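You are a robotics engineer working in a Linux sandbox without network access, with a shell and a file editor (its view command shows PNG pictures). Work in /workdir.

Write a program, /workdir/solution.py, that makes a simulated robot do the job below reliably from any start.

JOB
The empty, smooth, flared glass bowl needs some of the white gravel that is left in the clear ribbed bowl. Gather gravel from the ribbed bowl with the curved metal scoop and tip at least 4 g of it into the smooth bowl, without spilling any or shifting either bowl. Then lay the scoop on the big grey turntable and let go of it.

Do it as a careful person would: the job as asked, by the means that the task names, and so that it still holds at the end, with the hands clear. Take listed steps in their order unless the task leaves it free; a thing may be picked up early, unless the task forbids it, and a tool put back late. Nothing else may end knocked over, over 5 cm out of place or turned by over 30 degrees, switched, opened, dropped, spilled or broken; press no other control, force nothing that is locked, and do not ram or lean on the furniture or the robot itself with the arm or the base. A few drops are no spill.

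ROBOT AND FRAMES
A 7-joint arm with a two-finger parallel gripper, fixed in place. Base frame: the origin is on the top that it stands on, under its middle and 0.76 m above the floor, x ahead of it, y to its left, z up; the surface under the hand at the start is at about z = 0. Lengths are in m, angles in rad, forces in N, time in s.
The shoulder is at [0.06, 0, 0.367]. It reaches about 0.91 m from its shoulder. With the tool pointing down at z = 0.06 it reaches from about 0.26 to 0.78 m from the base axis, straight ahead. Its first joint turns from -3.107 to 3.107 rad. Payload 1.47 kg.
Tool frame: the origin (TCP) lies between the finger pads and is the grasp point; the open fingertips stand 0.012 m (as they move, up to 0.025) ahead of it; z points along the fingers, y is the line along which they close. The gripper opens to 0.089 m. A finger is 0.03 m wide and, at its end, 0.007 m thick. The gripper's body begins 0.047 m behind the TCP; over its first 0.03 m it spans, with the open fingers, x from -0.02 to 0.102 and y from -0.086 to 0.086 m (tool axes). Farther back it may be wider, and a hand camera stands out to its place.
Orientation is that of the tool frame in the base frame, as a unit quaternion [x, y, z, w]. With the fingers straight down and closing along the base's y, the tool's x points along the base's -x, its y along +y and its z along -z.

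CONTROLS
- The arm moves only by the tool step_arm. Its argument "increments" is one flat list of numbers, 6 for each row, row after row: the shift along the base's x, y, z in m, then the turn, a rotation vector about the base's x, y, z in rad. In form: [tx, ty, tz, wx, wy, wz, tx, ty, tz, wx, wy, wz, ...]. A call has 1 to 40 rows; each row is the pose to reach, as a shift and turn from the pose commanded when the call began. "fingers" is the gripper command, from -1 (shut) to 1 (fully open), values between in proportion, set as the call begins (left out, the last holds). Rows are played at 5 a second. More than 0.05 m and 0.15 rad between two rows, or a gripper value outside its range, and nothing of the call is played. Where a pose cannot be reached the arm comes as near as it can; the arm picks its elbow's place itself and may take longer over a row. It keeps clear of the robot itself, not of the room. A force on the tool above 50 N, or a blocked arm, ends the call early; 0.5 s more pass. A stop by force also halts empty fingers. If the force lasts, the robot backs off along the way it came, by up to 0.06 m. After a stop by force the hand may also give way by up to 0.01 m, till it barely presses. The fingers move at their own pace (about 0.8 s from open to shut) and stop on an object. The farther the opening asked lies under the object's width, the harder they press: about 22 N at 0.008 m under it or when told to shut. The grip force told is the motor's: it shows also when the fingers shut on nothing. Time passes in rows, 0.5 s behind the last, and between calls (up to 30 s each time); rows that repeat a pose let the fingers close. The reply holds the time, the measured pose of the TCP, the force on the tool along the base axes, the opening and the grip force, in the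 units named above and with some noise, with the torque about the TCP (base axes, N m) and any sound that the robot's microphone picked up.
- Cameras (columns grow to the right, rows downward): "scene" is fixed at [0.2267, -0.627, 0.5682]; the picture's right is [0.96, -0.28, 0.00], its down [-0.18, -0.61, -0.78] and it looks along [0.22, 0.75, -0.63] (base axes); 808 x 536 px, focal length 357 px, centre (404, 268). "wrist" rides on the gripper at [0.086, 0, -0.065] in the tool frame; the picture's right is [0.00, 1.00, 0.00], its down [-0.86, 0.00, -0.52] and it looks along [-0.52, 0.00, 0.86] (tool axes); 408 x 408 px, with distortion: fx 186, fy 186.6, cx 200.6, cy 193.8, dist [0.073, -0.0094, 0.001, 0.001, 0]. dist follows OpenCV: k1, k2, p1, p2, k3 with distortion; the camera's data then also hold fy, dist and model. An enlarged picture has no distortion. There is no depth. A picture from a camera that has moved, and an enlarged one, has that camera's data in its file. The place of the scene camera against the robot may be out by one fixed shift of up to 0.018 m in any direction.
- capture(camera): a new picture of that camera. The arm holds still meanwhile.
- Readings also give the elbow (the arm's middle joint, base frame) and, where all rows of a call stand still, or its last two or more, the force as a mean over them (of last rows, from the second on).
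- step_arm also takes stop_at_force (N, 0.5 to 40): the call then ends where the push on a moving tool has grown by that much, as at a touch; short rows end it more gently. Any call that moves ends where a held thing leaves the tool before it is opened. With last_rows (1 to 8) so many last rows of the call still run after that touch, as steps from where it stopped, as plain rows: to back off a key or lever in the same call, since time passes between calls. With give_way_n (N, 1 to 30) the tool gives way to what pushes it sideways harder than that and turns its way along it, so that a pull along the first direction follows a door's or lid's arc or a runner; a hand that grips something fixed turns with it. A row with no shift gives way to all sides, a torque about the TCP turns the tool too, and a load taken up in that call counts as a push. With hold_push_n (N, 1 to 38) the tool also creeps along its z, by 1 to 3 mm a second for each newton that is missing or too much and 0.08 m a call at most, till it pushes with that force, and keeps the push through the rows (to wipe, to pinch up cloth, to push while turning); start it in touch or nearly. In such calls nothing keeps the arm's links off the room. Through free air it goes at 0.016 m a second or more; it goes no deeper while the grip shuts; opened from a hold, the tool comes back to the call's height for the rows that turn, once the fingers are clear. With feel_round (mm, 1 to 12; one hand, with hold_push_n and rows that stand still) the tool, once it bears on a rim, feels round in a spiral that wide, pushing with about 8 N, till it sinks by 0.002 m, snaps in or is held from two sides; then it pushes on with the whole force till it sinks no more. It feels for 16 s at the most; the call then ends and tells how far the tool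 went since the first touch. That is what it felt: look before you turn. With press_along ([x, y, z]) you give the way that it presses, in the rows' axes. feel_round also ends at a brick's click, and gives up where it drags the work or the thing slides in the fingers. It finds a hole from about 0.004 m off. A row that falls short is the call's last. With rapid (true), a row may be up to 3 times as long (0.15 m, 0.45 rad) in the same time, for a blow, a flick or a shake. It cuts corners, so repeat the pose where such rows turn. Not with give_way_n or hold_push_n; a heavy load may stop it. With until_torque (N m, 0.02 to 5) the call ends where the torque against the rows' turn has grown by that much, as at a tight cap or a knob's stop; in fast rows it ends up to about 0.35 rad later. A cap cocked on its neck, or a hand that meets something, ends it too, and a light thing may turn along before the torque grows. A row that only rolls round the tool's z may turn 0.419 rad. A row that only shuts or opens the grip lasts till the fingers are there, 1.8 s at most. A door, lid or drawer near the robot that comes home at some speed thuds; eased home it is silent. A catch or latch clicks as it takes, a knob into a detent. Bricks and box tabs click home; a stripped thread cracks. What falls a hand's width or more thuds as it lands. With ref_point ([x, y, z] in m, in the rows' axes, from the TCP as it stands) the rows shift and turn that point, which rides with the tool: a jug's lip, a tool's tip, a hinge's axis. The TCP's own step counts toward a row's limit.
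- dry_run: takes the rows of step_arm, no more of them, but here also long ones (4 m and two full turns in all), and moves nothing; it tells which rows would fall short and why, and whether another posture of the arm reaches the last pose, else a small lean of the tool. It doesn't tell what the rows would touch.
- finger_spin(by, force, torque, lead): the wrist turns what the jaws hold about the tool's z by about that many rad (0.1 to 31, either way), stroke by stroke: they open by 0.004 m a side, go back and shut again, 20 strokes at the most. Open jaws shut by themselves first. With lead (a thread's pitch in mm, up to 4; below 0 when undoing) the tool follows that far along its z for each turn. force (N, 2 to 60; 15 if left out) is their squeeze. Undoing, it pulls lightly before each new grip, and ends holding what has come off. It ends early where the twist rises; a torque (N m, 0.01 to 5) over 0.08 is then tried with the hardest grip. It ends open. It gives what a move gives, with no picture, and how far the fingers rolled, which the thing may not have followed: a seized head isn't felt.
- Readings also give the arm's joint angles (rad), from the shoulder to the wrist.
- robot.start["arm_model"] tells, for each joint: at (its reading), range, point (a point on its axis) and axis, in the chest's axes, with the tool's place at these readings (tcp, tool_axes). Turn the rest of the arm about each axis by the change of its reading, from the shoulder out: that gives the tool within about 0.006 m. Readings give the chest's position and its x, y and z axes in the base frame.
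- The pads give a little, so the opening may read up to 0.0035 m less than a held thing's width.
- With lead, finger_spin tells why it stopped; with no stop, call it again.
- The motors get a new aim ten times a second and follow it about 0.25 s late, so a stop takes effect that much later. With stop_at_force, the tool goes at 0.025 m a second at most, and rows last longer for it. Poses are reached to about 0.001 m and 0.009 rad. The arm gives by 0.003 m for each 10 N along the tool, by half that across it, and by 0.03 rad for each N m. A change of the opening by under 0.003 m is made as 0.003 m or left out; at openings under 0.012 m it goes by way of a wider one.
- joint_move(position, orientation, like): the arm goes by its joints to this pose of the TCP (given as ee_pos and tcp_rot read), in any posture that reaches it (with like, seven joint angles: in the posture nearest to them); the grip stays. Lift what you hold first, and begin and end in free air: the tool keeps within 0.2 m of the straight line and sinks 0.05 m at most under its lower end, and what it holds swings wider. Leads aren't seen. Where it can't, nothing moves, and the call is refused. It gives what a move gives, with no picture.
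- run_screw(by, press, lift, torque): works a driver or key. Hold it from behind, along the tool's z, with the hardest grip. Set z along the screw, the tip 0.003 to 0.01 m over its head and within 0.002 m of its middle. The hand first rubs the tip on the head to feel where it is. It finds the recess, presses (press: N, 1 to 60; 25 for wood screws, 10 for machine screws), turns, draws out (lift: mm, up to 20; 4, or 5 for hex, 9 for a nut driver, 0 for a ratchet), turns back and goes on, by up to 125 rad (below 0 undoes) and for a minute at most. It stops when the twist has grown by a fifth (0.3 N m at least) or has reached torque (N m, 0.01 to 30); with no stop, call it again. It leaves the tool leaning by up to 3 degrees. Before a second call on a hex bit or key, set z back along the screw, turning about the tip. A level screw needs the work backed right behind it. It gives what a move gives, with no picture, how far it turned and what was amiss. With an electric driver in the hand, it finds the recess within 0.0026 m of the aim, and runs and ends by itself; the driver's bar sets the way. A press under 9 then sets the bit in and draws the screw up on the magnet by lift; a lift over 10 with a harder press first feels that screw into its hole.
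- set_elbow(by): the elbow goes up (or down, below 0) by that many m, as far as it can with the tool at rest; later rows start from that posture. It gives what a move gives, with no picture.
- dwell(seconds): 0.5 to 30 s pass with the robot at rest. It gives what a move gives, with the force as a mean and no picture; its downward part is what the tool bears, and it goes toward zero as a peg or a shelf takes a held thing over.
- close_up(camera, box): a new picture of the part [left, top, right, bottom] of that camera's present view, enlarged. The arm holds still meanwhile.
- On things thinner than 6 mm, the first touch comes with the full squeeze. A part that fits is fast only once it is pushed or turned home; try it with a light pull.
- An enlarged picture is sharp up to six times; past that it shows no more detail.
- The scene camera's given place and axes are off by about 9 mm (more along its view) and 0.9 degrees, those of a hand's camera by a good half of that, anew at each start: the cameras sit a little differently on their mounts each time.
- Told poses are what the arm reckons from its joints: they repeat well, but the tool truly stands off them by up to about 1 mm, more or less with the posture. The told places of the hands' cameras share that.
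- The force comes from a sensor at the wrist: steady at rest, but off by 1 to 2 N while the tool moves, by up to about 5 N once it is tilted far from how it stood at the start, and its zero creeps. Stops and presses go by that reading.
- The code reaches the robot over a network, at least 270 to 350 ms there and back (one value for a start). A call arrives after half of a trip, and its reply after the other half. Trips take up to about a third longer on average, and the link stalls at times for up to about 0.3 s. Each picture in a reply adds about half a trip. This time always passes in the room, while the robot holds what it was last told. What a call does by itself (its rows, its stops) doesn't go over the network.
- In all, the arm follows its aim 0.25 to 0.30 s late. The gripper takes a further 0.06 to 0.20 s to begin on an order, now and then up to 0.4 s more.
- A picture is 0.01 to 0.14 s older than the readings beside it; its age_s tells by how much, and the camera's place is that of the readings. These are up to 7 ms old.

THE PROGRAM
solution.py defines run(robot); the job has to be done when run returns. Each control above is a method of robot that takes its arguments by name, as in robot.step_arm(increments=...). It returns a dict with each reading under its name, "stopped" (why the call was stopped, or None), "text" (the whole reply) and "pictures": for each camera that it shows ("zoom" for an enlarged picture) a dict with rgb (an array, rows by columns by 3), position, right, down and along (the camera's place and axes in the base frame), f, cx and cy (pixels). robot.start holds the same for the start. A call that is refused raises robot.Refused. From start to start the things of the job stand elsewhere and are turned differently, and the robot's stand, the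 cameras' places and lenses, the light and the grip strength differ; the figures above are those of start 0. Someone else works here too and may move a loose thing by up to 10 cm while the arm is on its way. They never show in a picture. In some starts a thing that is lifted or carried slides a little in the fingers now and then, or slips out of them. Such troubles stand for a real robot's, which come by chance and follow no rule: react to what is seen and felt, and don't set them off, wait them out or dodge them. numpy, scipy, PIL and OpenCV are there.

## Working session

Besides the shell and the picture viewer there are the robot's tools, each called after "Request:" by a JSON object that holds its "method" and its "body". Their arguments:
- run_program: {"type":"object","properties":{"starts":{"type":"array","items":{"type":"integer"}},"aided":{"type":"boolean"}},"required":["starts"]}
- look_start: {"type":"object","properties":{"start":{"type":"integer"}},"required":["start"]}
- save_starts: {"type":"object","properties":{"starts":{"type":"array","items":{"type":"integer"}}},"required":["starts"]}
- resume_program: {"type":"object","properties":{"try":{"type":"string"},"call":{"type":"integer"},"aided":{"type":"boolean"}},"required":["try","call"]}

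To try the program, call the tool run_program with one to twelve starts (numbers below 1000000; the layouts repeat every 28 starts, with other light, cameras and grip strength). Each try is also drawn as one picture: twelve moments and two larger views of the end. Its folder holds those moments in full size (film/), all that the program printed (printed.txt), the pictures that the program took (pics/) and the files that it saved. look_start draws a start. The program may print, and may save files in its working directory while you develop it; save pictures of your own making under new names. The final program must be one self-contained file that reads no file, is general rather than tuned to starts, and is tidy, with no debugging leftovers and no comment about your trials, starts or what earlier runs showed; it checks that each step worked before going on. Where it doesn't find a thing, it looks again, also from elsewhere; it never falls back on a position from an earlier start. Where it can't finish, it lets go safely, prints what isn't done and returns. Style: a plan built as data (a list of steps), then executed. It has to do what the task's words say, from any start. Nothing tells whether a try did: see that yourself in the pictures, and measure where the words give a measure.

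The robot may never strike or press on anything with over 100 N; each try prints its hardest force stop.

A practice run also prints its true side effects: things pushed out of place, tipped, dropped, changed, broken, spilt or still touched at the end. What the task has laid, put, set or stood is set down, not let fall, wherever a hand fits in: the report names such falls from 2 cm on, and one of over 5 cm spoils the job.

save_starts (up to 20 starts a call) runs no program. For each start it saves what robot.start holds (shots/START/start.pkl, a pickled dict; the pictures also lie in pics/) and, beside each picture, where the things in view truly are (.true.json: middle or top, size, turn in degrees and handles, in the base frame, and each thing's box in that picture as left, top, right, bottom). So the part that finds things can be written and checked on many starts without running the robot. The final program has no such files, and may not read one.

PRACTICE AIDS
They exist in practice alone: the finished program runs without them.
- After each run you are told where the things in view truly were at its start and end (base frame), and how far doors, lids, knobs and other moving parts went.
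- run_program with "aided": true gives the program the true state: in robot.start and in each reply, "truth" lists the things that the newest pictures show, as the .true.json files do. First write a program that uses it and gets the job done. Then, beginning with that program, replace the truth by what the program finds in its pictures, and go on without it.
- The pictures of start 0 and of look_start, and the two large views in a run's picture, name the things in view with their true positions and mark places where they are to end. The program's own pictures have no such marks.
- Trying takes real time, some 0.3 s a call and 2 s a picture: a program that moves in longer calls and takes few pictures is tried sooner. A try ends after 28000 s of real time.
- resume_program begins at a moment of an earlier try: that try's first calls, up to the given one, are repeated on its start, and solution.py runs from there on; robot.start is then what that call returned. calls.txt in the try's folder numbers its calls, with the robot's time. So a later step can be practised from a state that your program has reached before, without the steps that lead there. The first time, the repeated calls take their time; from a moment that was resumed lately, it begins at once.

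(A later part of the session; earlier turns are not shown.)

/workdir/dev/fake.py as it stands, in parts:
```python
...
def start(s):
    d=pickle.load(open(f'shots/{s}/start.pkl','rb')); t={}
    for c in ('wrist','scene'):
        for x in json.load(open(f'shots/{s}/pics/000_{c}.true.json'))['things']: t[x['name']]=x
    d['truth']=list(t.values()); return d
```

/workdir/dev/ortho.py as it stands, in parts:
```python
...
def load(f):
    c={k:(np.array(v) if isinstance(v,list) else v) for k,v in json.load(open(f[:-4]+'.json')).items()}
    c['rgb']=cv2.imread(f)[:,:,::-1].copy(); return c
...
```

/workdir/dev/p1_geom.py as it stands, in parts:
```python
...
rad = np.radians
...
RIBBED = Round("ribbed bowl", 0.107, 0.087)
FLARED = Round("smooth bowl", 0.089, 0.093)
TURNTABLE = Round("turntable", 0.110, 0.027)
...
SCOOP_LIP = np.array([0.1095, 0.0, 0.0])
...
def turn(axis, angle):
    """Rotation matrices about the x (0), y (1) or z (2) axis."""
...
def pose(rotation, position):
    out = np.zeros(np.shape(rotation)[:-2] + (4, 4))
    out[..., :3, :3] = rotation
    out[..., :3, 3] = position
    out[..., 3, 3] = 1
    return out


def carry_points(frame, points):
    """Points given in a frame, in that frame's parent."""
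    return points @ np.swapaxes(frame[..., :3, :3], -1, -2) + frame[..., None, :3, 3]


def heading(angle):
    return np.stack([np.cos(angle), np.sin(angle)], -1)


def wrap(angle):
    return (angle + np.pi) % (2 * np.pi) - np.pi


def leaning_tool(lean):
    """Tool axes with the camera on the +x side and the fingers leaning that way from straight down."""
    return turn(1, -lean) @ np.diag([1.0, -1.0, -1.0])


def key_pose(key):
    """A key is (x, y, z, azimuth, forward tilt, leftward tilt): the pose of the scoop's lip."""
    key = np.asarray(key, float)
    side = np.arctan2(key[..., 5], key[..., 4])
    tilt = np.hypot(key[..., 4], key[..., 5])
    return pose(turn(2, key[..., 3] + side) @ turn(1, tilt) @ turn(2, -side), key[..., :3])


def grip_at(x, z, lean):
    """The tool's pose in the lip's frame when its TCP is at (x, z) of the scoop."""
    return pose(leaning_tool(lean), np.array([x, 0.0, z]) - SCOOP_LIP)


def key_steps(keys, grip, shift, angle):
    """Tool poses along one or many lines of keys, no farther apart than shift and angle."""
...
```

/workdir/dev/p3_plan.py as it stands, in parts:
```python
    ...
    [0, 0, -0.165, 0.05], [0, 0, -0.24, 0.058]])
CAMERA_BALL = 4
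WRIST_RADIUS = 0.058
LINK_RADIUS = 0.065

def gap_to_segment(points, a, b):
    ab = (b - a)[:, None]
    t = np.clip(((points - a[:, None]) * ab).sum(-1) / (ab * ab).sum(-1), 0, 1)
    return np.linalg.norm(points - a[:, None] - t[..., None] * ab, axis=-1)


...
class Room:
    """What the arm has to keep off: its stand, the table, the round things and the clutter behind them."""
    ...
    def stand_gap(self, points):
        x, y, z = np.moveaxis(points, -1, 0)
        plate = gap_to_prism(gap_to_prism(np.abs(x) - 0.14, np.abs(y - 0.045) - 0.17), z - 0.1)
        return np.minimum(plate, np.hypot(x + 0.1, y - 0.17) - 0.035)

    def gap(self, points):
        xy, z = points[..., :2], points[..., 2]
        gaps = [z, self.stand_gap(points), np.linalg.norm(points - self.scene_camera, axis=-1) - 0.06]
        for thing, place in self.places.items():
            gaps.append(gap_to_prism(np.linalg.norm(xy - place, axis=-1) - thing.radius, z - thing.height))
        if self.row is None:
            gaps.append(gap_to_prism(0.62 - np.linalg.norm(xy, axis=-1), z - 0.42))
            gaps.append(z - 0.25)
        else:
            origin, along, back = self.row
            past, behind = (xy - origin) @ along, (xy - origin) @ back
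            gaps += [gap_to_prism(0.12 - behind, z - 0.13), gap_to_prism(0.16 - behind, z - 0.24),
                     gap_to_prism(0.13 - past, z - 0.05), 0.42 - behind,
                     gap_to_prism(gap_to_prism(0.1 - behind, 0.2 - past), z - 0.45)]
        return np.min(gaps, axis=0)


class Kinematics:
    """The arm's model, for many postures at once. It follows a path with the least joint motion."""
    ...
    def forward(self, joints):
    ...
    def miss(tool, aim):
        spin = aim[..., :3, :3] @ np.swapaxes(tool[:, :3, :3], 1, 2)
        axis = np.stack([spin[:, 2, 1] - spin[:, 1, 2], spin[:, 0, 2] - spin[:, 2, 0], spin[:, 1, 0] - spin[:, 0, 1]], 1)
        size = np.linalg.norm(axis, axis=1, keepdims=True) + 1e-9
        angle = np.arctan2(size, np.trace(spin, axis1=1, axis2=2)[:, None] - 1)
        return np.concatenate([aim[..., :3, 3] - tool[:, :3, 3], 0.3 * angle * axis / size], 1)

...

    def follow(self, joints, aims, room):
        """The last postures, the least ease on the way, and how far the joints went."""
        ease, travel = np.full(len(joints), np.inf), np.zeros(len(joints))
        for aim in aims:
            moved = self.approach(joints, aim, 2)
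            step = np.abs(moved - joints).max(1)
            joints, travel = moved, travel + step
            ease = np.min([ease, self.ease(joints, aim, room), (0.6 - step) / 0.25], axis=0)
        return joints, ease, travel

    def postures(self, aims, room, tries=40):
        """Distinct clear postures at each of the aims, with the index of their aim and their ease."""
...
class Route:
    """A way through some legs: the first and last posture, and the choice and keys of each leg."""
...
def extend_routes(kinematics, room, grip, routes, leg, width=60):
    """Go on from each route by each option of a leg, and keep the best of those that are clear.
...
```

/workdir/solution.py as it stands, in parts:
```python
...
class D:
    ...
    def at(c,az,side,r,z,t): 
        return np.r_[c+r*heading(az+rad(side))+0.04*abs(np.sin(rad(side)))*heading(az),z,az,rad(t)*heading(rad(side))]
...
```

```bash
cd /workdir; python - <<'E'
import re
s=open('dev/p3_plan.py').read()
s=s.replace('''CAMERA_BALL = 4
''','''CAMERA_BALL = 4
FINGER_BALLS = np.array([[0, side * y, z, 0.025] for side in (-1, 1) for y, z in ((0.035, 0), (0.06, -0.045))])
''')
s=s.replace('''    def follow(self, joints, aims, room):''','''    def free_ease(self, joints, room, load):
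        """The ease in free air, where the balls that stand for the fingers or their load count too."""
        tool, points, _ = self.forward(joints)
        balls = carry_points(tool, load[:, :3])
        shoulder, elbow, wrist = points[:, 1], points[:, 3], points[:, 5]
        own = np.min([gap_to_segment(balls, a, b) for a, b in
                      ((shoulder - [0, 0, 0.27], shoulder), (shoulder, elbow), (elbow, wrist))], axis=0)
        return np.min([self.ease(joints, tool, room), ((room.gap(balls) - load[:, 3]).min(1) - 0.02) / 0.03,
                       ((own - load[:, 3]).min(1) - 0.09) / 0.04], axis=0)

    def line_ease(self, first, last, room, load):
        """The least ease on straight lines in joint space; a tight end doesn't count against its line."""
        first, last = np.broadcast_arrays(first, last)
        share = np.linspace(0, 1, int(np.abs(last - first).max() / 0.12) + 3)[:, None, None]
        ease = self.free_ease((first + share * (last - first)).reshape(-1, 7), room, load).reshape(len(share), -1)
        return (ease + np.maximum(0, 0.4 - np.minimum(ease[0], ease[-1]))).min(0)

    def way(self, first, last, room, load):
        """Postures that lead from the first to the last one, straight or by way of a high one."""
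        if self.line_ease(first[None], last[None], room, load)[0] > 0.2:
            return [last]
        random = np.random.default_rng(1)
        vias = first + random.uniform(0.2, 0.8, (1500, 1)) * (last - first)
        vias += random.normal(size=(1500, 7)) * random.uniform(0.1, 0.9, (1500, 1))
        vias = vias[self.free_ease(vias, room, load) > 0.7]
        vias = vias[np.argsort(np.linalg.norm(vias - first, axis=1) + np.linalg.norm(vias - last, axis=1))]
        for some in (vias[:40], vias[40:160]):
            if len(some):
                clear = np.minimum(self.line_ease(first, some, room, load), self.line_ease(some, last, room, load))
                if clear.max() > 0.2:
                    return [some[np.argmax(clear > 0.2)], last]
        return None

    def follow(self, joints, aims, room):''')
open('dev/p3_plan.py','w').write(s)
E
cat > dev/p4_legs.py <<'E'


def routes_from(kinematics, room, grip, keys, near, tries=30):
    """Routes that begin at the keys in any clear posture; those far from the posture near cost more."""
    keys = np.array(keys)
    joints, which, ease = kinematics.postures(key_pose(keys) @ grip, room, tries)
    return [Route(q, q, keys[i], e, 0.03 * np.linalg.norm(q - near)) for q, i, e in zip(joints, which, ease)]


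# ---------------------------------------------------------------- the scoop's paths

# The working grip takes the handle by its neck, so that the handle's end bears on the palm.
WORKING_GRIP = grip_at(-0.052, 0.029, rad(58))
HELD = grip_at(-0.052, 0.031, rad(61))
# Grips on the handle's bulge, with the camera on either side. They only serve to turn the scoop on the table.
TURNING_GRIPS = [grip_at(-0.085, 0.028, rad(lean)) @ pose(turn(2, roll), np.zeros(3))
                 for lean in (0, 25, -25) for roll in (0, np.pi)]
SCOOP_BALLS = np.c_[carry_points(np.linalg.inv(HELD), np.array([[x, 0, 0.018] for x in (-0.025, -0.065, -0.105)])),
                    np.full(3, 0.04)]
HOVER = 0.09
CARRY_HEIGHT = 0.16
CARRY_TILT = rad(-4)
AZIMUTHS = rad(np.arange(-180, 180, 15))

# A stroke is (cost, its bearing to the left of the scoop, the lip's way as (past the bowl's middle, height, tilt)).
STEEP = [(-0.03, 0.075, 68), (-0.03, 0.032, 68), (0.025, 0.027, 60), (0.052, 0.036, 35), (0.064, 0.058, 16)]
SLANT = [(-0.04, 0.075, 55), (-0.035, 0.032, 55), (0.028, 0.027, 50), (0.056, 0.037, 35), (0.064, 0.058, 16)]
FLAT = [(-0.02, 0.075, 45), (0.01, 0.026, 45), (0.052, 0.028, 40), (0.064, 0.045, 25), (0.066, 0.062, 14)]
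SIDEWAYS = [(-0.04, 0.08, 65), (-0.04, 0.042, 65), (0.02, 0.037, 60), (0.04, 0.042, 45), (0.05, 0.067, 22)]
STROKES = [(0, 0, STEEP), (0.1, 0, SLANT), (0.25, 0, FLAT), (0.2, 50, SIDEWAYS), (0.2, -50, SIDEWAYS)]
# The way of the edge that the gravel runs over, as (tilt, height).
TIPPING = [(0, 0.16), (45, 0.13), (80, 0.105), (122, 0.09)]


def level_key(middle, azimuth, height):
    """The key of a level scoop whose middle is at the given place."""
    return np.r_[middle + SCOOP_LIP[0] * heading(azimuth), height, azimuth, 0, 0]


def carry_key(lip, azimuth):
    return np.r_[lip, CARRY_HEIGHT, azimuth, CARRY_TILT, 0]


def with_height(key, height):
    return np.r_[key[:2], height, key[3:]]


def go_over(place, turns):
    """The leg that takes the level scoop over a place."""
    return lambda key: [(None, 0.05 * abs(by), [carry_key(place, key[3] + by)]) for by in rad(turns)]


def stroke_through(bowl):
    """The leg that draws the scoop through the gravel and lifts it out level."""
    def leg(key):
        azimuth, options = key[3], []
        for cost, side, way in STROKES:
            middle = bowl + 0.04 * abs(np.sin(rad(side))) * heading(azimuth)
            keys = [np.r_[middle + past * heading(azimuth + rad(side)), z, azimuth, rad(tilt) * heading(rad(side))]
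                    for past, z, tilt in way]
            out = np.r_[bowl + 0.064 * heading(azimuth), 0.115, azimuth, 0, 0]
            options.append((None, cost, [with_height(keys[0], 0.125), *keys, out, carry_key(out[:2], azimuth)]))
        return options
    return leg


def tip_into(bowl):
    """The leg that tips the scoop over a bowl, ahead or to a side, and then lifts it away."""
    def leg(key):
        options = []
        for side in rad([0, 35, -35, 60, -60]):
            edge = np.array([-0.008, 0.033 * np.sin(side), 0.028])
            for drift in rad([0, 45, -45]):
                keys = []
                for tilt, height in TIPPING:
                    attitude = np.r_[key[3] + drift * (tilt / TIPPING[-1][0]) ** 2, rad(tilt) * heading(side)]
                    offset = key_pose(np.r_[0, 0, 0, attitude])[:3, :3] @ edge
                    keys.append(np.r_[np.r_[bowl, height] - offset, attitude])
                options.append((None, 0.1 * abs(side) + 0.05 * abs(drift), [*keys, with_height(keys[-1], 0.16)]))
        return options
    return leg


def down_and_up(low, high):
    """The leg that lowers the scoop, or the hand that is to take it, and raises it again."""
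    return lambda key: [(None, 0, [with_height(key, low), with_height(key, high)])]
E
cat > dev/t_legs.py <<'E'
import sys,time; sys.path.insert(0,'dev'); import fake
exec(''.join(open(f'dev/{n}.py').read() for n in ('p1_geom','p3_plan','p4_legs')))
def thing(rep,name):
    for t in rep['truth']:
        if t['name']==name: return t
for s in map(int,sys.argv[1:]):
    st=fake.start(s); K=Kinematics(st); q0=np.array(st['joint angles'])
    pl={RIBBED:np.array(thing(st,'ribbed bowl')['centre'][:2]),FLARED:np.array(thing(st,'flared bowl')['centre'][:2]),TURNTABLE:np.array(thing(st,'turntable')['top'][:2])}
    room=Room(pl,st['pictures']['scene']['position']); sc=thing(st,'metal scoop')
    t=time.time(); out=[]
    R=routes_from(K,room,WORKING_GRIP,[level_key(np.array(sc['centre'][:2]),rad(sc['yaw'])+np.pi,HOVER)],q0,100)
    R=extend_routes(K,room,WORKING_GRIP,R,down_and_up(0,CARRY_HEIGHT)); out.append('grasp %d %s'%(len(R),R and round(R[0].ease,2)))
    R=routes_from(K,room,HELD,[carry_key(pl[RIBBED],a) for a in AZIMUTHS],q0)
    for leg in (stroke_through(pl[RIBBED]),go_over(pl[FLARED],np.arange(-120,121,20)),tip_into(pl[FLARED])):
        R=extend_routes(K,room,HELD,R,leg); out.append('%d %s'%(len(R),R and round(max(r.ease for r in R),2)))
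    if R: r=R[0]; out.append('ease %.2f dig az %d tilt %s pour az %d %s'%(r.ease,np.degrees(r.legs[0][0,3]),np.degrees(r.legs[0][2,4:]).round(),np.degrees(r.legs[2][0,3]),np.degrees(r.legs[2][-1,3:]).round()))
    R=routes_from(K,room,HELD,[level_key(pl[TURNTABLE],a,0.14) for a in AZIMUTHS],q0)
    R=extend_routes(K,room,HELD,R,down_and_up(0.025,0.14)); out.append('lay %d %s'%(len(R),R and round(R[0].ease,2)))
    print(s,' | '.join(out),'%.1fs'%(time.time()-t),flush=True)
E
(OMP_NUM_THREADS=1 python dev/t_legs.py 0 1 2 3 4 5 6 7 9 11 12 13 14 > /tmp/a.txt &  OMP_NUM_THREADS=1 python dev/t_legs.py 15 16 17 18 19 20 21 22 23 24 25 26 27 > /tmp/b.txt; wait); cat /tmp/a.txt /tmp/b.txt
```

```text
0 grasp 13 1.15 | 60 1.48 | 60 1.48 | 60 1.46 | ease 1.12 dig az 150 tilt [68.  0.] pour az 110 [155. 122.   0.] | lay 20 1.0 0.7s
1 grasp 0 [] | 54 1.47 | 60 1.36 | 60 1.34 | ease 1.11 dig az 150 tilt [68.  0.] pour az 110 [155. 122.   0.] | lay 46 1.24 0.7s
2 grasp 14 1.25 | 60 1.47 | 60 1.47 | 60 1.42 | ease 1.21 dig az 150 tilt [68.  0.] pour az 110 [110. 122.   0.] | lay 36 1.12 0.7s
3 grasp 18 1.25 | 60 1.48 | 60 1.48 | 60 1.46 | ease 1.09 dig az 135 tilt [68.  0.] pour az 115 [115. 122.   0.] | lay 28 1.0 0.7s
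4 grasp 11 1.12 | 60 1.43 | 60 1.43 | 60 1.43 | ease 1.33 dig az 150 tilt [68.  0.] pour az 130 [130. 122.   0.] | lay 54 1.24 0.7s
5 grasp 14 1.22 | 60 1.47 | 60 1.47 | 60 1.46 | ease 0.99 dig az 165 tilt [68.  0.] pour az 124 [125. 122.   0.] | lay 35 1.1 0.7s
6 grasp 0 [] | 60 1.47 | 60 1.47 | 60 1.47 | ease 0.98 dig az 105 tilt [55.  0.] pour az 65 [110. 122.   0.] | lay 27 1.04 0.7s
7 grasp 8 1.04 | 43 1.39 | 60 1.39 | 60 1.36 | ease 1.05 dig az 119 tilt [68.  0.] pour az 79 [125. 122.   0.] | lay 60 1.21 0.6s
9 grasp 0 [] | 51 1.46 | 60 1.46 | 60 1.43 | ease 1.03 dig az -180 tilt [68.  0.] pour az -239 [-240.  122.    0.] | lay 40 1.27 0.7s
11 grasp 0 [] | 43 1.38 | 60 1.38 | 60 1.37 | ease 1.14 dig az 0 tilt [42. 50.] pour az 0 [  0. 100.  70.] | lay 50 1.29 0.6s
12 grasp 0 [] | 60 1.47 | 60 1.4 | 60 1.33 | ease 1.00 dig az -45 tilt [55.  0.] pour az -105 [-150.  122.    0.] | lay 33 1.11 0.7s
13 grasp 0 [] | 60 1.48 | 60 1.41 | 60 1.41 | ease 1.07 dig az 150 tilt [68.  0.] pour az 130 [130. 122.   0.] | lay 53 1.31 0.7s
14 grasp 0 [] | 60 1.47 | 60 1.47 | 47 1.41 | ease 1.02 dig az 150 tilt [68.  0.] pour az 110 [  65.   61. -106.] | lay 39 1.01 0.7s
15 grasp 11 1.1 | 41 1.43 | 60 1.43 | 60 1.43 | ease 0.95 dig az -180 tilt [68.  0.] pour az -239 [-195.  122.    0.] | lay 44 1.28 0.6s
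16 grasp 7 0.39 | 41 1.36 | 60 1.25 | 60 1.25 | ease 1.25 dig az -180 tilt [55.  0.] pour az -220 [-220.  122.    0.] | lay 46 1.3 0.6s
17 grasp 2 0.07 | 26 1.3 | 60 1.2 | 57 1.05 | ease 1.05 dig az -14 tilt [ 42. -50.] pour az -35 [-80. 100. -70.] | lay 26 1.49 0.6s
18 grasp 1 0.19 | 60 1.47 | 60 1.47 | 60 1.42 | ease 1.20 dig az 150 tilt [68.  0.] pour az 130 [130. 122.   0.] | lay 41 1.28 0.7s
19 grasp 15 0.82 | 60 1.49 | 60 1.49 | 60 1.45 | ease 1.15 dig az 150 tilt [68.  0.] pour az 90 [135. 122.   0.] | lay 12 0.64 0.7s
20 grasp 11 1.12 | 59 1.47 | 60 1.47 | 60 1.42 | ease 1.15 dig az 150 tilt [68.  0.] pour az 130 [130. 122.   0.] | lay 41 1.15 0.7s
21 grasp 0 [] | 39 1.47 | 60 1.42 | 60 1.04 | ease 1.01 dig az -14 tilt [ 42. -50.] pour az -55 [-100.  122.    0.] | lay 22 1.47 0.6s
22 grasp 16 1.15 | 60 1.47 | 60 1.47 | 60 1.43 | ease 1.01 dig az 150 tilt [68.  0.] pour az 130 [130. 122.   0.] | lay 32 1.23 0.7s
23 grasp 7 1.08 | 60 1.48 | 60 1.48 | 60 1.38 | ease 0.93 dig az 135 tilt [68.  0.] pour az 115 [160. 122.   0.] | lay 31 1.1 0.7s
24 grasp 5 1.02 | 37 1.41 | 60 1.41 | 60 1.13 | ease 1.11 dig az -14 tilt [ 42. -50.] pour az -35 [-80. 100. -70.] | lay 32 1.29 0.6s
25 grasp 0 [] | 57 1.42 | 60 1.42 | 60 1.35 | ease 1.04 dig az 150 tilt [68.  0.] pour az 130 [175. 122.   0.] | lay 42 1.28 0.7s
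26 grasp 0 [] | 59 1.49 | 60 1.49 | 60 1.47 | ease 1.09 dig az 150 tilt [68.  0.] pour az 110 [155. 122.   0.] | lay 23 1.15 0.7s
27 grasp 0 [] | 56 1.43 | 60 1.43 | 60 1.43 | ease 1.43 dig az 165 tilt [68.  0.] pour az 145 [145. 122.   0.] | lay 60 1.04 0.7s
```

```bash
cd /workdir; cat >> dev/p4_legs.py <<'E'


def slide_keys(middle, azimuth, shift, by):
    """The scoop's way just over the table, as it shifts and turns about its middle."""
    return np.array([level_key(middle + share * shift, azimuth + share * by, 0.008) for share in np.linspace(0, 1, 9)])


def better_rests(kinematics, room, middle, azimuth):
    """Near ways over the table, as (cost, keys), that end where the working grip has plenty of room."""
    shifts = [np.zeros(2)] + [far * heading(way) for far in (0.05, 0.1, 0.16) for way in AZIMUTHS[::3]]
    moves = [(shift, by) for shift in shifts for by in rad(np.arange(-180, 181, 20))]
    ways = np.array([slide_keys(middle, azimuth, *move) for move in moves])
    points = carry_points(key_pose(ways), SCOOP_CORNERS)
    gaps = room.gap_on_table(points).min(2)
    free = np.flatnonzero((gaps.min(1) > np.minimum(gaps[:, 0] - 0.002, 0.03)) & (gaps[:, -1] > 0.04))
    if not len(free):
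        return []
    rests = key_pose([with_height(ways[i, -1], 0) for i in free]) @ WORKING_GRIP
    _, which, ease = kinematics.postures(rests, room, tries=10)
    best = np.zeros(len(free))
    np.maximum.at(best, which, ease)
    costs = [(2 * np.linalg.norm(moves[i][0]) + 0.08 * abs(moves[i][1]) + 1 - min(spare, 1), i)
             for i, spare in zip(free, best) if spare > 0.6]
    return [(cost, ways[i]) for cost, i in sorted(costs)[:60]]


def slide_along(ways):
    """The leg that moves the scoop along one of the ways, sets it down and raises the hand."""
    return lambda key: [(None, cost, [*way, with_height(way[-1], 0), with_height(way[-1], HOVER)]) for cost, way in ways]
E
python - <<'E'
s=open('/workdir/dev/p4_legs.py').read()
s=s.replace("HOVER = 0.09\n","SCOOP_CORNERS = np.array([[0, 0, 0], [-0.02, 0.038, 0], [-0.02, -0.038, 0], [-0.075, 0.038, 0], [-0.075, -0.038, 0],\n                          [-0.13, 0.038, 0], [-0.13, -0.038, 0], [-0.175, 0, 0], [-0.22, 0, 0]])\nHOVER = 0.09\n")
open('/workdir/dev/p4_legs.py','w').write(s)
s=open('/workdir/dev/p3_plan.py').read()
s=s.replace('''    def gap(self, points):
''','''    def gap_on_table(self, points):
        """How far points on the table are from the things, the stand and the bounds of the free strip."""
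        xy = points[..., :2]
        origin, along, back = self.row
        behind = (xy - origin) @ back
        gaps = [np.linalg.norm(xy - place, axis=-1) - thing.radius for thing, place in self.places.items()]
        return np.min(gaps + [self.stand_gap(points), 0.42 + behind, -behind, 0.16 - (xy - origin) @ along], axis=0)

    def gap(self, points):
''')
open('/workdir/dev/p3_plan.py','w').write(s)
E
cat > dev/p5_job.py <<'E'


# ---------------------------------------------------------------- moving

class Failed(Exception):
    """A step didn't work."""


class ScoopLost(Failed):
    """The scoop is no longer in the fingers."""


SLOW, STEADY, BRISK = (0.006, 0.04), (0.016, 0.06), (0.03, 0.1)
HANDLE_GAPS = (0.014, 0.025)


class Arm:
    """The robot's moves, each of them checked."""

    def __init__(self, robot):
        self.robot = robot
        self.reading = robot.start
        self.kinematics = Kinematics(robot.start)
        self.holding = False

    @property
    def joints(self):
        return np.array(self.reading["joint angles"])

    @property
    def tool(self):
        return pose(Rotation.from_quat(self.reading["tcp_rot"]).as_matrix(), self.reading["ee_pos"])

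    @property
    def has_handle(self):
        return HANDLE_GAPS[0] < self.reading["finger_gap"] < HANDLE_GAPS[1]

    def note(self, reading):
        self.reading = reading
        if self.holding and not self.has_handle:
            self.holding = False
            raise ScoopLost("the scoop has left the fingers")

    def try_rows(self, aims, **options):
        """Go through the tool poses, and tell whether the last one was reached."""
        for first in range(0, len(aims), 40):
            now = self.tool
            rows = [np.r_[aim[:3, 3] - now[:3, 3], Rotation.from_matrix(aim[:3, :3] @ now[:3, :3].T).as_rotvec()]
                    for aim in aims[first:first + 40]]
            self.note(self.robot.step_arm(increments=np.ravel(rows).tolist(), **options))
            if self.reading["stopped"]:
                return False
        return np.linalg.norm(Kinematics.miss(self.tool[None], aims[-1])) < 0.012

    def try_keys(self, keys, grip, pace, **options):
        """Go from where the tool is to the first key, and on along the others."""
        aims = pose_steps(self.tool, key_pose(keys[0]) @ grip, *pace) + key_steps(keys, grip, *pace)
        return self.try_rows(aims, **options)

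    def along(self, keys, grip, pace, **options):
        if not self.try_keys(keys, grip, pace, **options):
            raise Failed(f"the arm stopped short ({self.reading['stopped'] or 'out of reach'})")

    def rise_to(self, height):
        aim = self.tool
        if aim[2, 3] < height:
            aim[2, 3] = height
            self.try_rows(pose_steps(self.tool, aim, *BRISK))

    def open_to(self, gap):
        self.holding = False
        self.try_rows([self.tool], fingers=float(np.clip(2 * gap / 0.089 - 1, -1, 1)))

    def travel(self, goal, room):
        """Go by the joints to a posture, in pieces short enough to keep to the line that was checked."""
        way = self.kinematics.way(self.joints, goal, room, SCOOP_BALLS if self.holding else FINGER_BALLS)
        if way is None:
            return False
        for last in way:
            first = self.joints
            count = int(np.ceil(np.abs(last - first).max() / 0.9))
            for joints in np.linspace(first, last, count + 1)[1:]:
                tool = self.kinematics.forward(joints[None])[0][0]
                self.note(self.robot.joint_move(position=tool[:3, 3].tolist(), like=joints.tolist(),
                                                orientation=Rotation.from_matrix(tool[:3, :3]).as_quat().tolist()))
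                if self.reading["stopped"]:
                    raise Failed(f"the arm was stopped ({self.reading['stopped']})")
        return True


# ---------------------------------------------------------------- the job

SURVEY_SPOTS = [0.52 * heading(rad(way)) for way in (20, -25, 65)]


class Job:
    """What is known of the table, and the steps of the job."""

    def __init__(self, robot):
        self.arm = Arm(robot)
        self.kinematics = self.arm.kinematics
        self.eyes = Eyes(robot)
        self.places = {}
        self.scoop = None

    @property
    def room(self):
        return Room(dict(self.places), self.eyes.scene_place)

    def routes(self, grip, legs, starts=None, tries=30):
        """Clear routes through the legs, from one of the starting keys or else from where the arm is."""
        joints = self.arm.joints
        if starts is None:
            routes = [Route(joints, joints, pose_key(self.arm.tool @ np.linalg.inv(grip)), 1.0)]
        else:
            routes = routes_from(self.kinematics, self.room, grip, starts, joints, tries)
        for leg in legs:
            routes = extend_routes(self.kinematics, self.room, grip, routes, leg)
        return routes

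    def begin(self, routes):
        """Travel to the start of the best route that can be got to, and return that route."""
        for route in routes[:8]:
            if self.arm.travel(route.first, self.room):
                return route
        raise Failed("there is no clear way")

    def look_down_on(self, place, height):
        """Put the hand's camera over a place, with the fingers and the scoop out of the line of sight."""
        turns = turn(2, AZIMUTHS[::2]) @ leaning_tool(rad(-5 if self.arm.holding else 25))
        aims = np.concatenate([pose(turns, np.r_[place + shift, height] - turns @ WRIST_CAMERA)
                               for shift in (0 * place, -0.1 * place, 0.06 * place / np.linalg.norm(place))])
        joints, which, _ = self.kinematics.postures(aims, self.room, 12)
        ease = self.kinematics.free_ease(joints, self.room, SCOOP_BALLS if self.arm.holding else FINGER_BALLS)
        worth = np.minimum(ease, 0.8) - 0.1 * np.linalg.norm(joints - self.arm.joints, axis=1) - 0.3 * (which >= len(turns))
        return any(self.arm.travel(joints[i], self.room) for i in np.argsort(-worth)[:6] if ease[i] > 0)

    def survey(self):
        self.arm.rise_to(0.4)
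        self.places, self.scoop = {}, None
        for spot in SURVEY_SPOTS:
            if self.look_down_on(spot, 0.56):
                self.eyes.survey(self)
        if len(self.places) < 3 or self.scoop is None:
            raise Failed("not everything was found")

    def see_scoop(self):
        """Look at the scoop from where the hand is, and tell how far it lies from where it was thought to."""
        before = self.scoop
        self.scoop = self.eyes.scoop_near(before)
        if self.scoop is None:
            raise ScoopLost("the scoop is not where it was")
        return np.linalg.norm(self.scoop[:2] - before[:2]) + 0.1 * abs(wrap(self.scoop[2] - before[2]))

    def see(self, thing):
        """Look at a round thing from where the hand is, and tell how far it stands from where it was thought to."""
        before = self.places[thing]
        place = self.eyes.round_near(thing, before, self.arm.holding)
        if place is None:
            raise Failed(f"the {thing.name} is not where it was")
        self.places[thing] = place
        return np.linalg.norm(place - before)

    def scoop_key(self, height, ahead=0.0):
        return level_key(self.scoop[:2] + ahead * heading(self.scoop[2]), self.scoop[2], height)

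    def reach_for_scoop(self, grip, ahead=0.0):
        """From over the scoop, bring the open fingers down round its handle, looking on the way."""
        self.arm.open_to(0.06)
        for height in (0.035, 0.0):
            if self.see_scoop() > 0.02:
                self.arm.rise_to(HOVER + 0.03)
                raise Failed("the scoop has moved")
            if not self.arm.try_keys([self.scoop_key(height + 0.002, ahead)], grip, STEADY, stop_at_force=8):
                self.arm.rise_to(HOVER + 0.03)
                raise Failed("the fingers met something on the way down")

    def close_on_handle(self):
        self.arm.open_to(0)
        if not self.arm.has_handle:
            self.arm.open_to(0.06)
            self.arm.rise_to(HOVER + 0.03)
            raise Failed("the fingers missed the handle")
        self.arm.holding = True

    def taking_routes(self):
        return self.routes(WORKING_GRIP, [down_and_up(0, CARRY_HEIGHT)], [self.scoop_key(HOVER)], tries=100)

    def present_scoop(self):
        """If the working grip has no room where the scoop lies, turn and shift the scoop on the table."""
        if any(route.ease > 0.35 for route in self.taking_routes()):
            return
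        legs = [down_and_up(0, 0.008), slide_along(better_rests(self.kinematics, self.room, self.scoop[:2], self.scoop[2]))]
        ways = [(route.worth - 0.04 * i, i, route) for i, grip in enumerate(TURNING_GRIPS)
                for route in self.routes(grip, legs, [self.scoop_key(HOVER)])[:1]]
        if not ways:
            raise Failed("the scoop can't be reached")
        _, i, route = max(ways)
        grip, keys = TURNING_GRIPS[i], self.begin([route]).legs[1]
        self.reach_for_scoop(grip)
        self.close_on_handle()
        self.arm.along(keys[:-1], grip, STEADY)
        self.arm.open_to(0.06)
        self.arm.along(keys[-1:], grip, BRISK)
        self.scoop = np.r_[keys[-1, :2] - SCOOP_LIP[0] * heading(keys[-1, 3]), keys[-1, 3]]

    def take_scoop(self):
        self.begin(self.taking_routes())
        self.reach_for_scoop(WORKING_GRIP, ahead=-0.008)
        self.arm.open_to(0.03)
        self.eyes.debug("before push")
        self.arm.try_keys([self.scoop_key(0.002, ahead=0.014)], WORKING_GRIP, SLOW, stop_at_force=8)
        self.eyes.debug("after push")
        self.close_on_handle()
        self.eyes.debug("closed")
        self.arm.rise_to(CARRY_HEIGHT + 0.04)
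        self.eyes.debug("lifted")

    def gather(self):
        def legs():
            return [stroke_through(self.places[RIBBED]), go_over(self.places[FLARED], np.arange(-120, 121, 20)),
                    tip_into(self.places[FLARED])]
        route = self.begin(self.routes(HELD, legs(), [carry_key(self.places[RIBBED], way) for way in AZIMUTHS]))
        if self.see(RIBBED) > 0.02:
            raise Failed("the ribbed bowl has moved")
        route = self.begin(self.routes(HELD, legs()))
        keys = route.legs[0]
        print("dig", np.degrees(keys[2, 3:]).round(), route.ease)
        self.arm.along(keys[:3], HELD, STEADY)
        for k in range(2, 7):
            self.arm.along(keys[k:k + 2], HELD, SLOW)
            self.eyes.debug("dig")
        self.arm.along(keys[-2:], HELD, STEADY)
        self.eyes.debug("loaded")
        self.eyes.gravel_in_scoop()

    def tip(self):
        route = self.begin(self.routes(HELD, [go_over(self.places[FLARED], np.arange(-120, 121, 20)), tip_into(self.places[FLARED])]))
        self.arm.along(route.legs[0], HELD, STEADY)
        self.see(FLARED)
        route = self.begin(self.routes(HELD, [tip_into(self.places[FLARED])]))
        keys = route.legs[0]
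        print("pour", np.degrees(keys[[0, -1], 3:]).round(), route.ease)
        self.arm.along(keys[:-2], HELD, STEADY)
        self.eyes.scene_zoom(self.places[FLARED])
        self.arm.along(keys[-3:-1], HELD, SLOW)
        self.arm.note(self.arm.robot.dwell(seconds=1.0))
        self.eyes.scene_zoom(self.places[FLARED])
        self.eyes.gravel_in_scoop()
        self.arm.along(keys[-2:], HELD, STEADY)
        self.eyes.debug("poured")

    def count(self):
        self.look_down_on(self.places[FLARED], 0.4)
        self.eyes.gravel_in_bowl(self.places[FLARED])

    def lay_scoop(self):
        top = TURNTABLE.height
        self.begin(self.routes(HELD, [down_and_up(top, 0.14)], [level_key(self.places[TURNTABLE], way, 0.14) for way in AZIMUTHS]))
        if self.see(TURNTABLE) > 0.02:
            raise Failed("the turntable has moved")
        azimuth = pose_key(self.arm.tool @ np.linalg.inv(HELD))[3]
        self.arm.along([level_key(self.places[TURNTABLE], azimuth, top + 0.035)], HELD, STEADY)
        self.arm.try_keys([level_key(self.places[TURNTABLE], azimuth, top - 0.001)], HELD, SLOW, stop_at_force=4)
        self.eyes.debug("down")
        self.arm.open_to(0.06)
        self.arm.rise_to(0.2)
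        self.eyes.debug("released")
        self.arm.open_to(0.089)
        self.look_down_on(self.places[TURNTABLE], 0.4)
        self.eyes.scoop_near(np.r_[self.places[TURNTABLE], azimuth])


@dataclass(frozen=True)
class Step:
    aim: str
    action: callable
    back: int = 0


PLAN = [
    Step("find the things", Job.survey),
    Step("present the scoop", Job.present_scoop),
    Step("take the scoop", Job.take_scoop, 1),
    Step("gather gravel", Job.gather),
    Step("tip", Job.tip),
    Step("count", Job.count),
    Step("lay", Job.lay_scoop),
]


def run(robot):
    job = Job(robot)
    i, fails = 0, 0
    while i < len(PLAN) and fails < 5:
        try:
            PLAN[i].action(job)
            print("done:", PLAN[i].aim, job.arm.reading["time_s"])
            i += 1
        except ScoopLost as trouble:
            print(PLAN[i].aim, trouble, job.arm.reading["text"][:400]); fails += 1; job.eyes.debug("lost")
            job.arm.open_to(0.089)
            i = 0
        except Failed as trouble:
            print(PLAN[i].aim, trouble); fails += 1
            i -= PLAN[i].back
E
cat >> dev/p1_geom.py <<'E'


def pose_key(frame):
    """The key of a pose of the lip."""
    up = frame[:3, 2]
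    way, tilt = np.arctan2(up[1], up[0]), np.arccos(np.clip(up[2], -1, 1))
    level = turn(2, way) @ turn(1, -tilt) @ turn(2, -way) @ frame[:3, :3]
    azimuth = np.arctan2(level[1, 0], level[0, 0])
    return np.r_[frame[:3, 3], azimuth, tilt * heading(way - azimuth)]


def pose_steps(first, last, shift, angle):
    """Poses on the straight way from the first to the last, no farther apart than shift and angle."""
    move = last[:3, 3] - first[:3, 3]
    spin = Rotation.from_matrix(last[:3, :3] @ first[:3, :3].T).as_rotvec()
    count = max(1, int(np.ceil(max(np.linalg.norm(move) / shift, np.linalg.norm(spin) / angle))))
    return [pose(Rotation.from_rotvec(share * spin).as_matrix() @ first[:3, :3], first[:3, 3] + share * move)
            for share in np.arange(1, count + 1) / count]
E
cat > dev/eyes_truth.py <<'E'

import pickle
WRIST_CAMERA = np.array([0.086, 0, -0.065])
NAMES={RIBBED:'ribbed bowl',FLARED:'flared bowl',TURNTABLE:'turntable'}
class Eyes:
    def __init__(s,robot):
        s.robot=robot; s.scene=robot.start['pictures'].get('scene') or robot.capture(camera='scene')['pictures']['scene']; s.scene_place=np.array(s.scene['position']); s.n=0; s.truth={}
        s.keep('start',robot.start)
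    def keep(s,tag,r):
        for t in r.get('truth',[]): s.truth[t['name']]=t
        s.n+=1; d=dict(r); d['known']=dict(s.truth); d['tag']=tag
        pickle.dump(d,open(f'{s.n:03d}_{tag}.pkl','wb')); return r
    def shot(s,tag): return s.keep(tag,s.robot.capture(camera='wrist'))
    def zoom(s,tag,box): return s.keep(tag,s.robot.close_up(camera='wrist',box=[int(b) for b in box]))
    def scene_zoom(s,p):
        cam=s.scene; d=np.r_[p,.08]-cam['position']; u=np.array([d@cam['right'],d@cam['down']])/(d@cam['along'])*cam['f']+[cam['cx'],cam['cy']]; h=0.2*cam['f']/(d@cam['along'])
        try: s.robot.close_up(camera='scene',box=[int(max(0,u[0]-h)),int(max(0,u[1]-h*.66)),int(min(808,u[0]+h)),int(min(536,u[1]+h*.66))])
        except s.robot.Refused: pass
    def place(s,th): t=s.truth.get(NAMES[th]); return t and np.array(t.get('centre',t.get('top'))[:2])
    def scoop(s): t=s.truth['metal scoop']; return np.r_[t['centre'][:2],wrap(rad(t['yaw'])+np.pi)]
    def survey(s,job):
        s.shot('survey')
        for x in (0,170):
            for y in (0,150): s.zoom('quad',[x,y,x+238,y+238])
        for th in NAMES:
            if s.place(th) is not None: job.places[th]=s.place(th)
        job.scoop=s.scoop()
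    def scoop_near(s,before): s.shot('scoop'); return s.scoop()
    def round_near(s,th,before,holding): s.shot('round'+NAMES[th][:4]); s.zoom('zround'+NAMES[th][:4],[70,0,330,260]); return s.place(th)
    def gravel_in_scoop(s): s.zoom('inscoop',[120,70,280,230])
    def gravel_in_bowl(s,p):
        c=s.shot('bowl')['pictures']['wrist']; d=np.r_[p,.01]-c['position']; u=np.array([d@c['right'],d@c['down']])/(d@c['along'])*c['f']+[c['cx'],c['cy']]
        u=np.clip(u,45,363); s.zoom('inbowl',[u[0]-45,u[1]-45,u[0]+45,u[1]+45])
    def debug(s,tag):
        r=s.robot.dwell(seconds=0.5)
        for t in r.get('truth',[]): s.truth[t['name']]=t
        t=s.truth['metal scoop']; R=Rotation.from_quat(r['tcp_rot']).as_matrix()
        print('   ',tag,[((np.array(x)-r['ee_pos'])@R*1000).round(0).astype(int).tolist() for x in (t['handles'][0],t['centre'])],'tilt',t.get('tilt'),'z',t['centre'][2],'gap',r['finger_gap'],r['mean force'],r['torque'])
E
cat dev/p1_geom.py dev/eyes_truth.py dev/p3_plan.py dev/p4_legs.py dev/p5_job.py > solution.py
cat > dev/t_pres.py <<'E'
import sys,time,types; sys.path.insert(0,'dev'); import fake
exec(''.join(open(f'dev/{n}.py').read() for n in ('p1_geom','p3_plan','p4_legs','p5_job')))
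def thing(rep,name):
    for t in rep['truth']:
        if t['name']==name: return t
for s in map(int,sys.argv[1:]):
    st=fake.start(s); Eyes=lambda r: types.SimpleNamespace(scene_place=np.array(st['pictures']['scene']['position']))
    J=Job(types.SimpleNamespace(start=st))
    J.places={RIBBED:np.array(thing(st,'ribbed bowl')['centre'][:2]),FLARED:np.array(thing(st,'flared bowl')['centre'][:2]),TURNTABLE:np.array(thing(st,'turntable')['top'][:2])}
    sc=thing(st,'metal scoop'); J.scoop=np.r_[sc['centre'][:2],rad(sc['yaw'])+np.pi]; t=time.time()
    if any(r.ease>.35 for r in J.taking_routes()): print(s,'direct'); continue
    b=better_rests(J.kinematics,J.room,J.scoop[:2],J.scoop[2]); legs=[down_and_up(0,.008),slide_along(b)]; out=[]
    for g in TURNING_GRIPS:
        R=J.routes(g,legs,[J.scoop_key(HOVER)])
        if R: k=R[0].legs[1][-1]; out.append('%.2f/%.2f %s %d'%(R[0].worth,R[0].ease,((k[:2]-.1095*heading(k[3])-J.scoop[:2])*100).round(),np.degrees(k[3]-J.scoop[2])))
        else: out.append('-')
    print(s,len(b),' | '.join(out),'%.1f'%(time.time()-t))
E
OMP_NUM_THREADS=1 python dev/t_pres.py 1 6 9 11 12 13 14 16 17 18 21 25 26 27
```

```text
1 16 0.63/1.21 [0. 5.] -59 | 0.71/1.49 [-4.  4.] -59 | 0.20/0.79 [0. 5.] 40 | 0.71/1.35 [-4.  4.] -59 | 0.69/0.99 [0. 5.] -59 | 0.71/1.24 [0. 5.] -59 0.6
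6 60 0.77/1.12 [0. 0.] -40 | 0.85/1.12 [0. 0.] -59 | - | - | 0.79/1.49 [0. 0.] -59 | 0.86/1.49 [0. 0.] -59 0.9
9 12 0.48/0.95 [-7.  7.] -59 | 0.61/1.23 [-7.  7.] -59 | - | - | 0.54/1.49 [-7.  7.] -59 | 0.62/1.49 [-7.  7.] -59 0.4
11 31 0.41/0.68 [ 0. -0.] -59 | 0.18/0.46 [ 0. -0.] -59 | 0.04/0.34 [ 0. -0.] -59 | - | 0.61/1.20 [10. -0.] -19 | 0.76/1.09 [ 0. -0.] -59 0.6
12 11 0.66/1.12 [ 0. -5.] -40 | 0.66/1.07 [ 0. -5.] -40 | -0.28/0.11 [ 0. -5.] -40 | - | 0.76/1.10 [ 0. -5.] -40 | 0.67/1.01 [ 0. -5.] -40 0.4
13 43 0.81/1.45 [ 0. -0.] -59 | - | -0.11/0.14 [ 4. -4.] 19 | - | 0.82/1.49 [ 0. -0.] -59 | 0.84/1.49 [ 0. -0.] -59 0.9
14 59 0.28/0.67 [-4.  4.] 80 | 0.69/1.49 [-4.  4.] 80 | - | - | 0.66/1.49 [4. 4.] -100 | 0.70/1.49 [-4.  4.] 80 1.0
16 direct
17 23 0.78/1.04 [ 0. -5.] 19 | 0.77/1.48 [ 0. -5.] 19 | 0.60/0.82 [ 0. -5.] 19 | 0.77/1.39 [ 0. -5.] 19 | 0.80/1.10 [ 0. -5.] 19 | 0.77/1.29 [ 0. -5.] 19 0.8
18 23 0.83/1.35 [5. 0.] 0 | 0.79/1.49 [5. 0.] 0 | 0.81/1.17 [5. 0.] 0 | 0.76/0.99 [5. 0.] 0 | 0.84/1.49 [5. 0.] 0 | 0.72/0.97 [5. 0.] 0 0.8
21 23 0.83/1.30 [0. 0.] -40 | - | - | - | 0.84/1.45 [0. 0.] -40 | 0.75/0.86 [0. 0.] -40 0.5
25 57 0.83/1.12 [0. 0.] 40 | 0.83/1.49 [0. 0.] 40 | 0.57/0.94 [ 4. -4.] -40 | 0.78/1.27 [0. 0.] 40 | 0.85/1.48 [0. 0.] 40 | 0.76/1.30 [0. 0.] 40 1.3
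26 41 0.73/1.07 [0. 0.] -59 | 0.81/1.21 [0. 0.] -59 | 0.23/0.52 [0. 0.] -80 | 0.31/0.52 [0. 0.] -80 | 0.74/1.09 [0. 5.] -20 | 0.81/1.23 [0. 5.] -20 0.7
27 51 0.83/1.46 [0. 0.] -40 | 0.01/0.11 [0. 0.] -40 | 0.18/0.36 [0. 0.] -40 | - | 0.83/1.32 [0. 0.] -40 | 0.90/1.28 [0. 0.] -40 1.2
```

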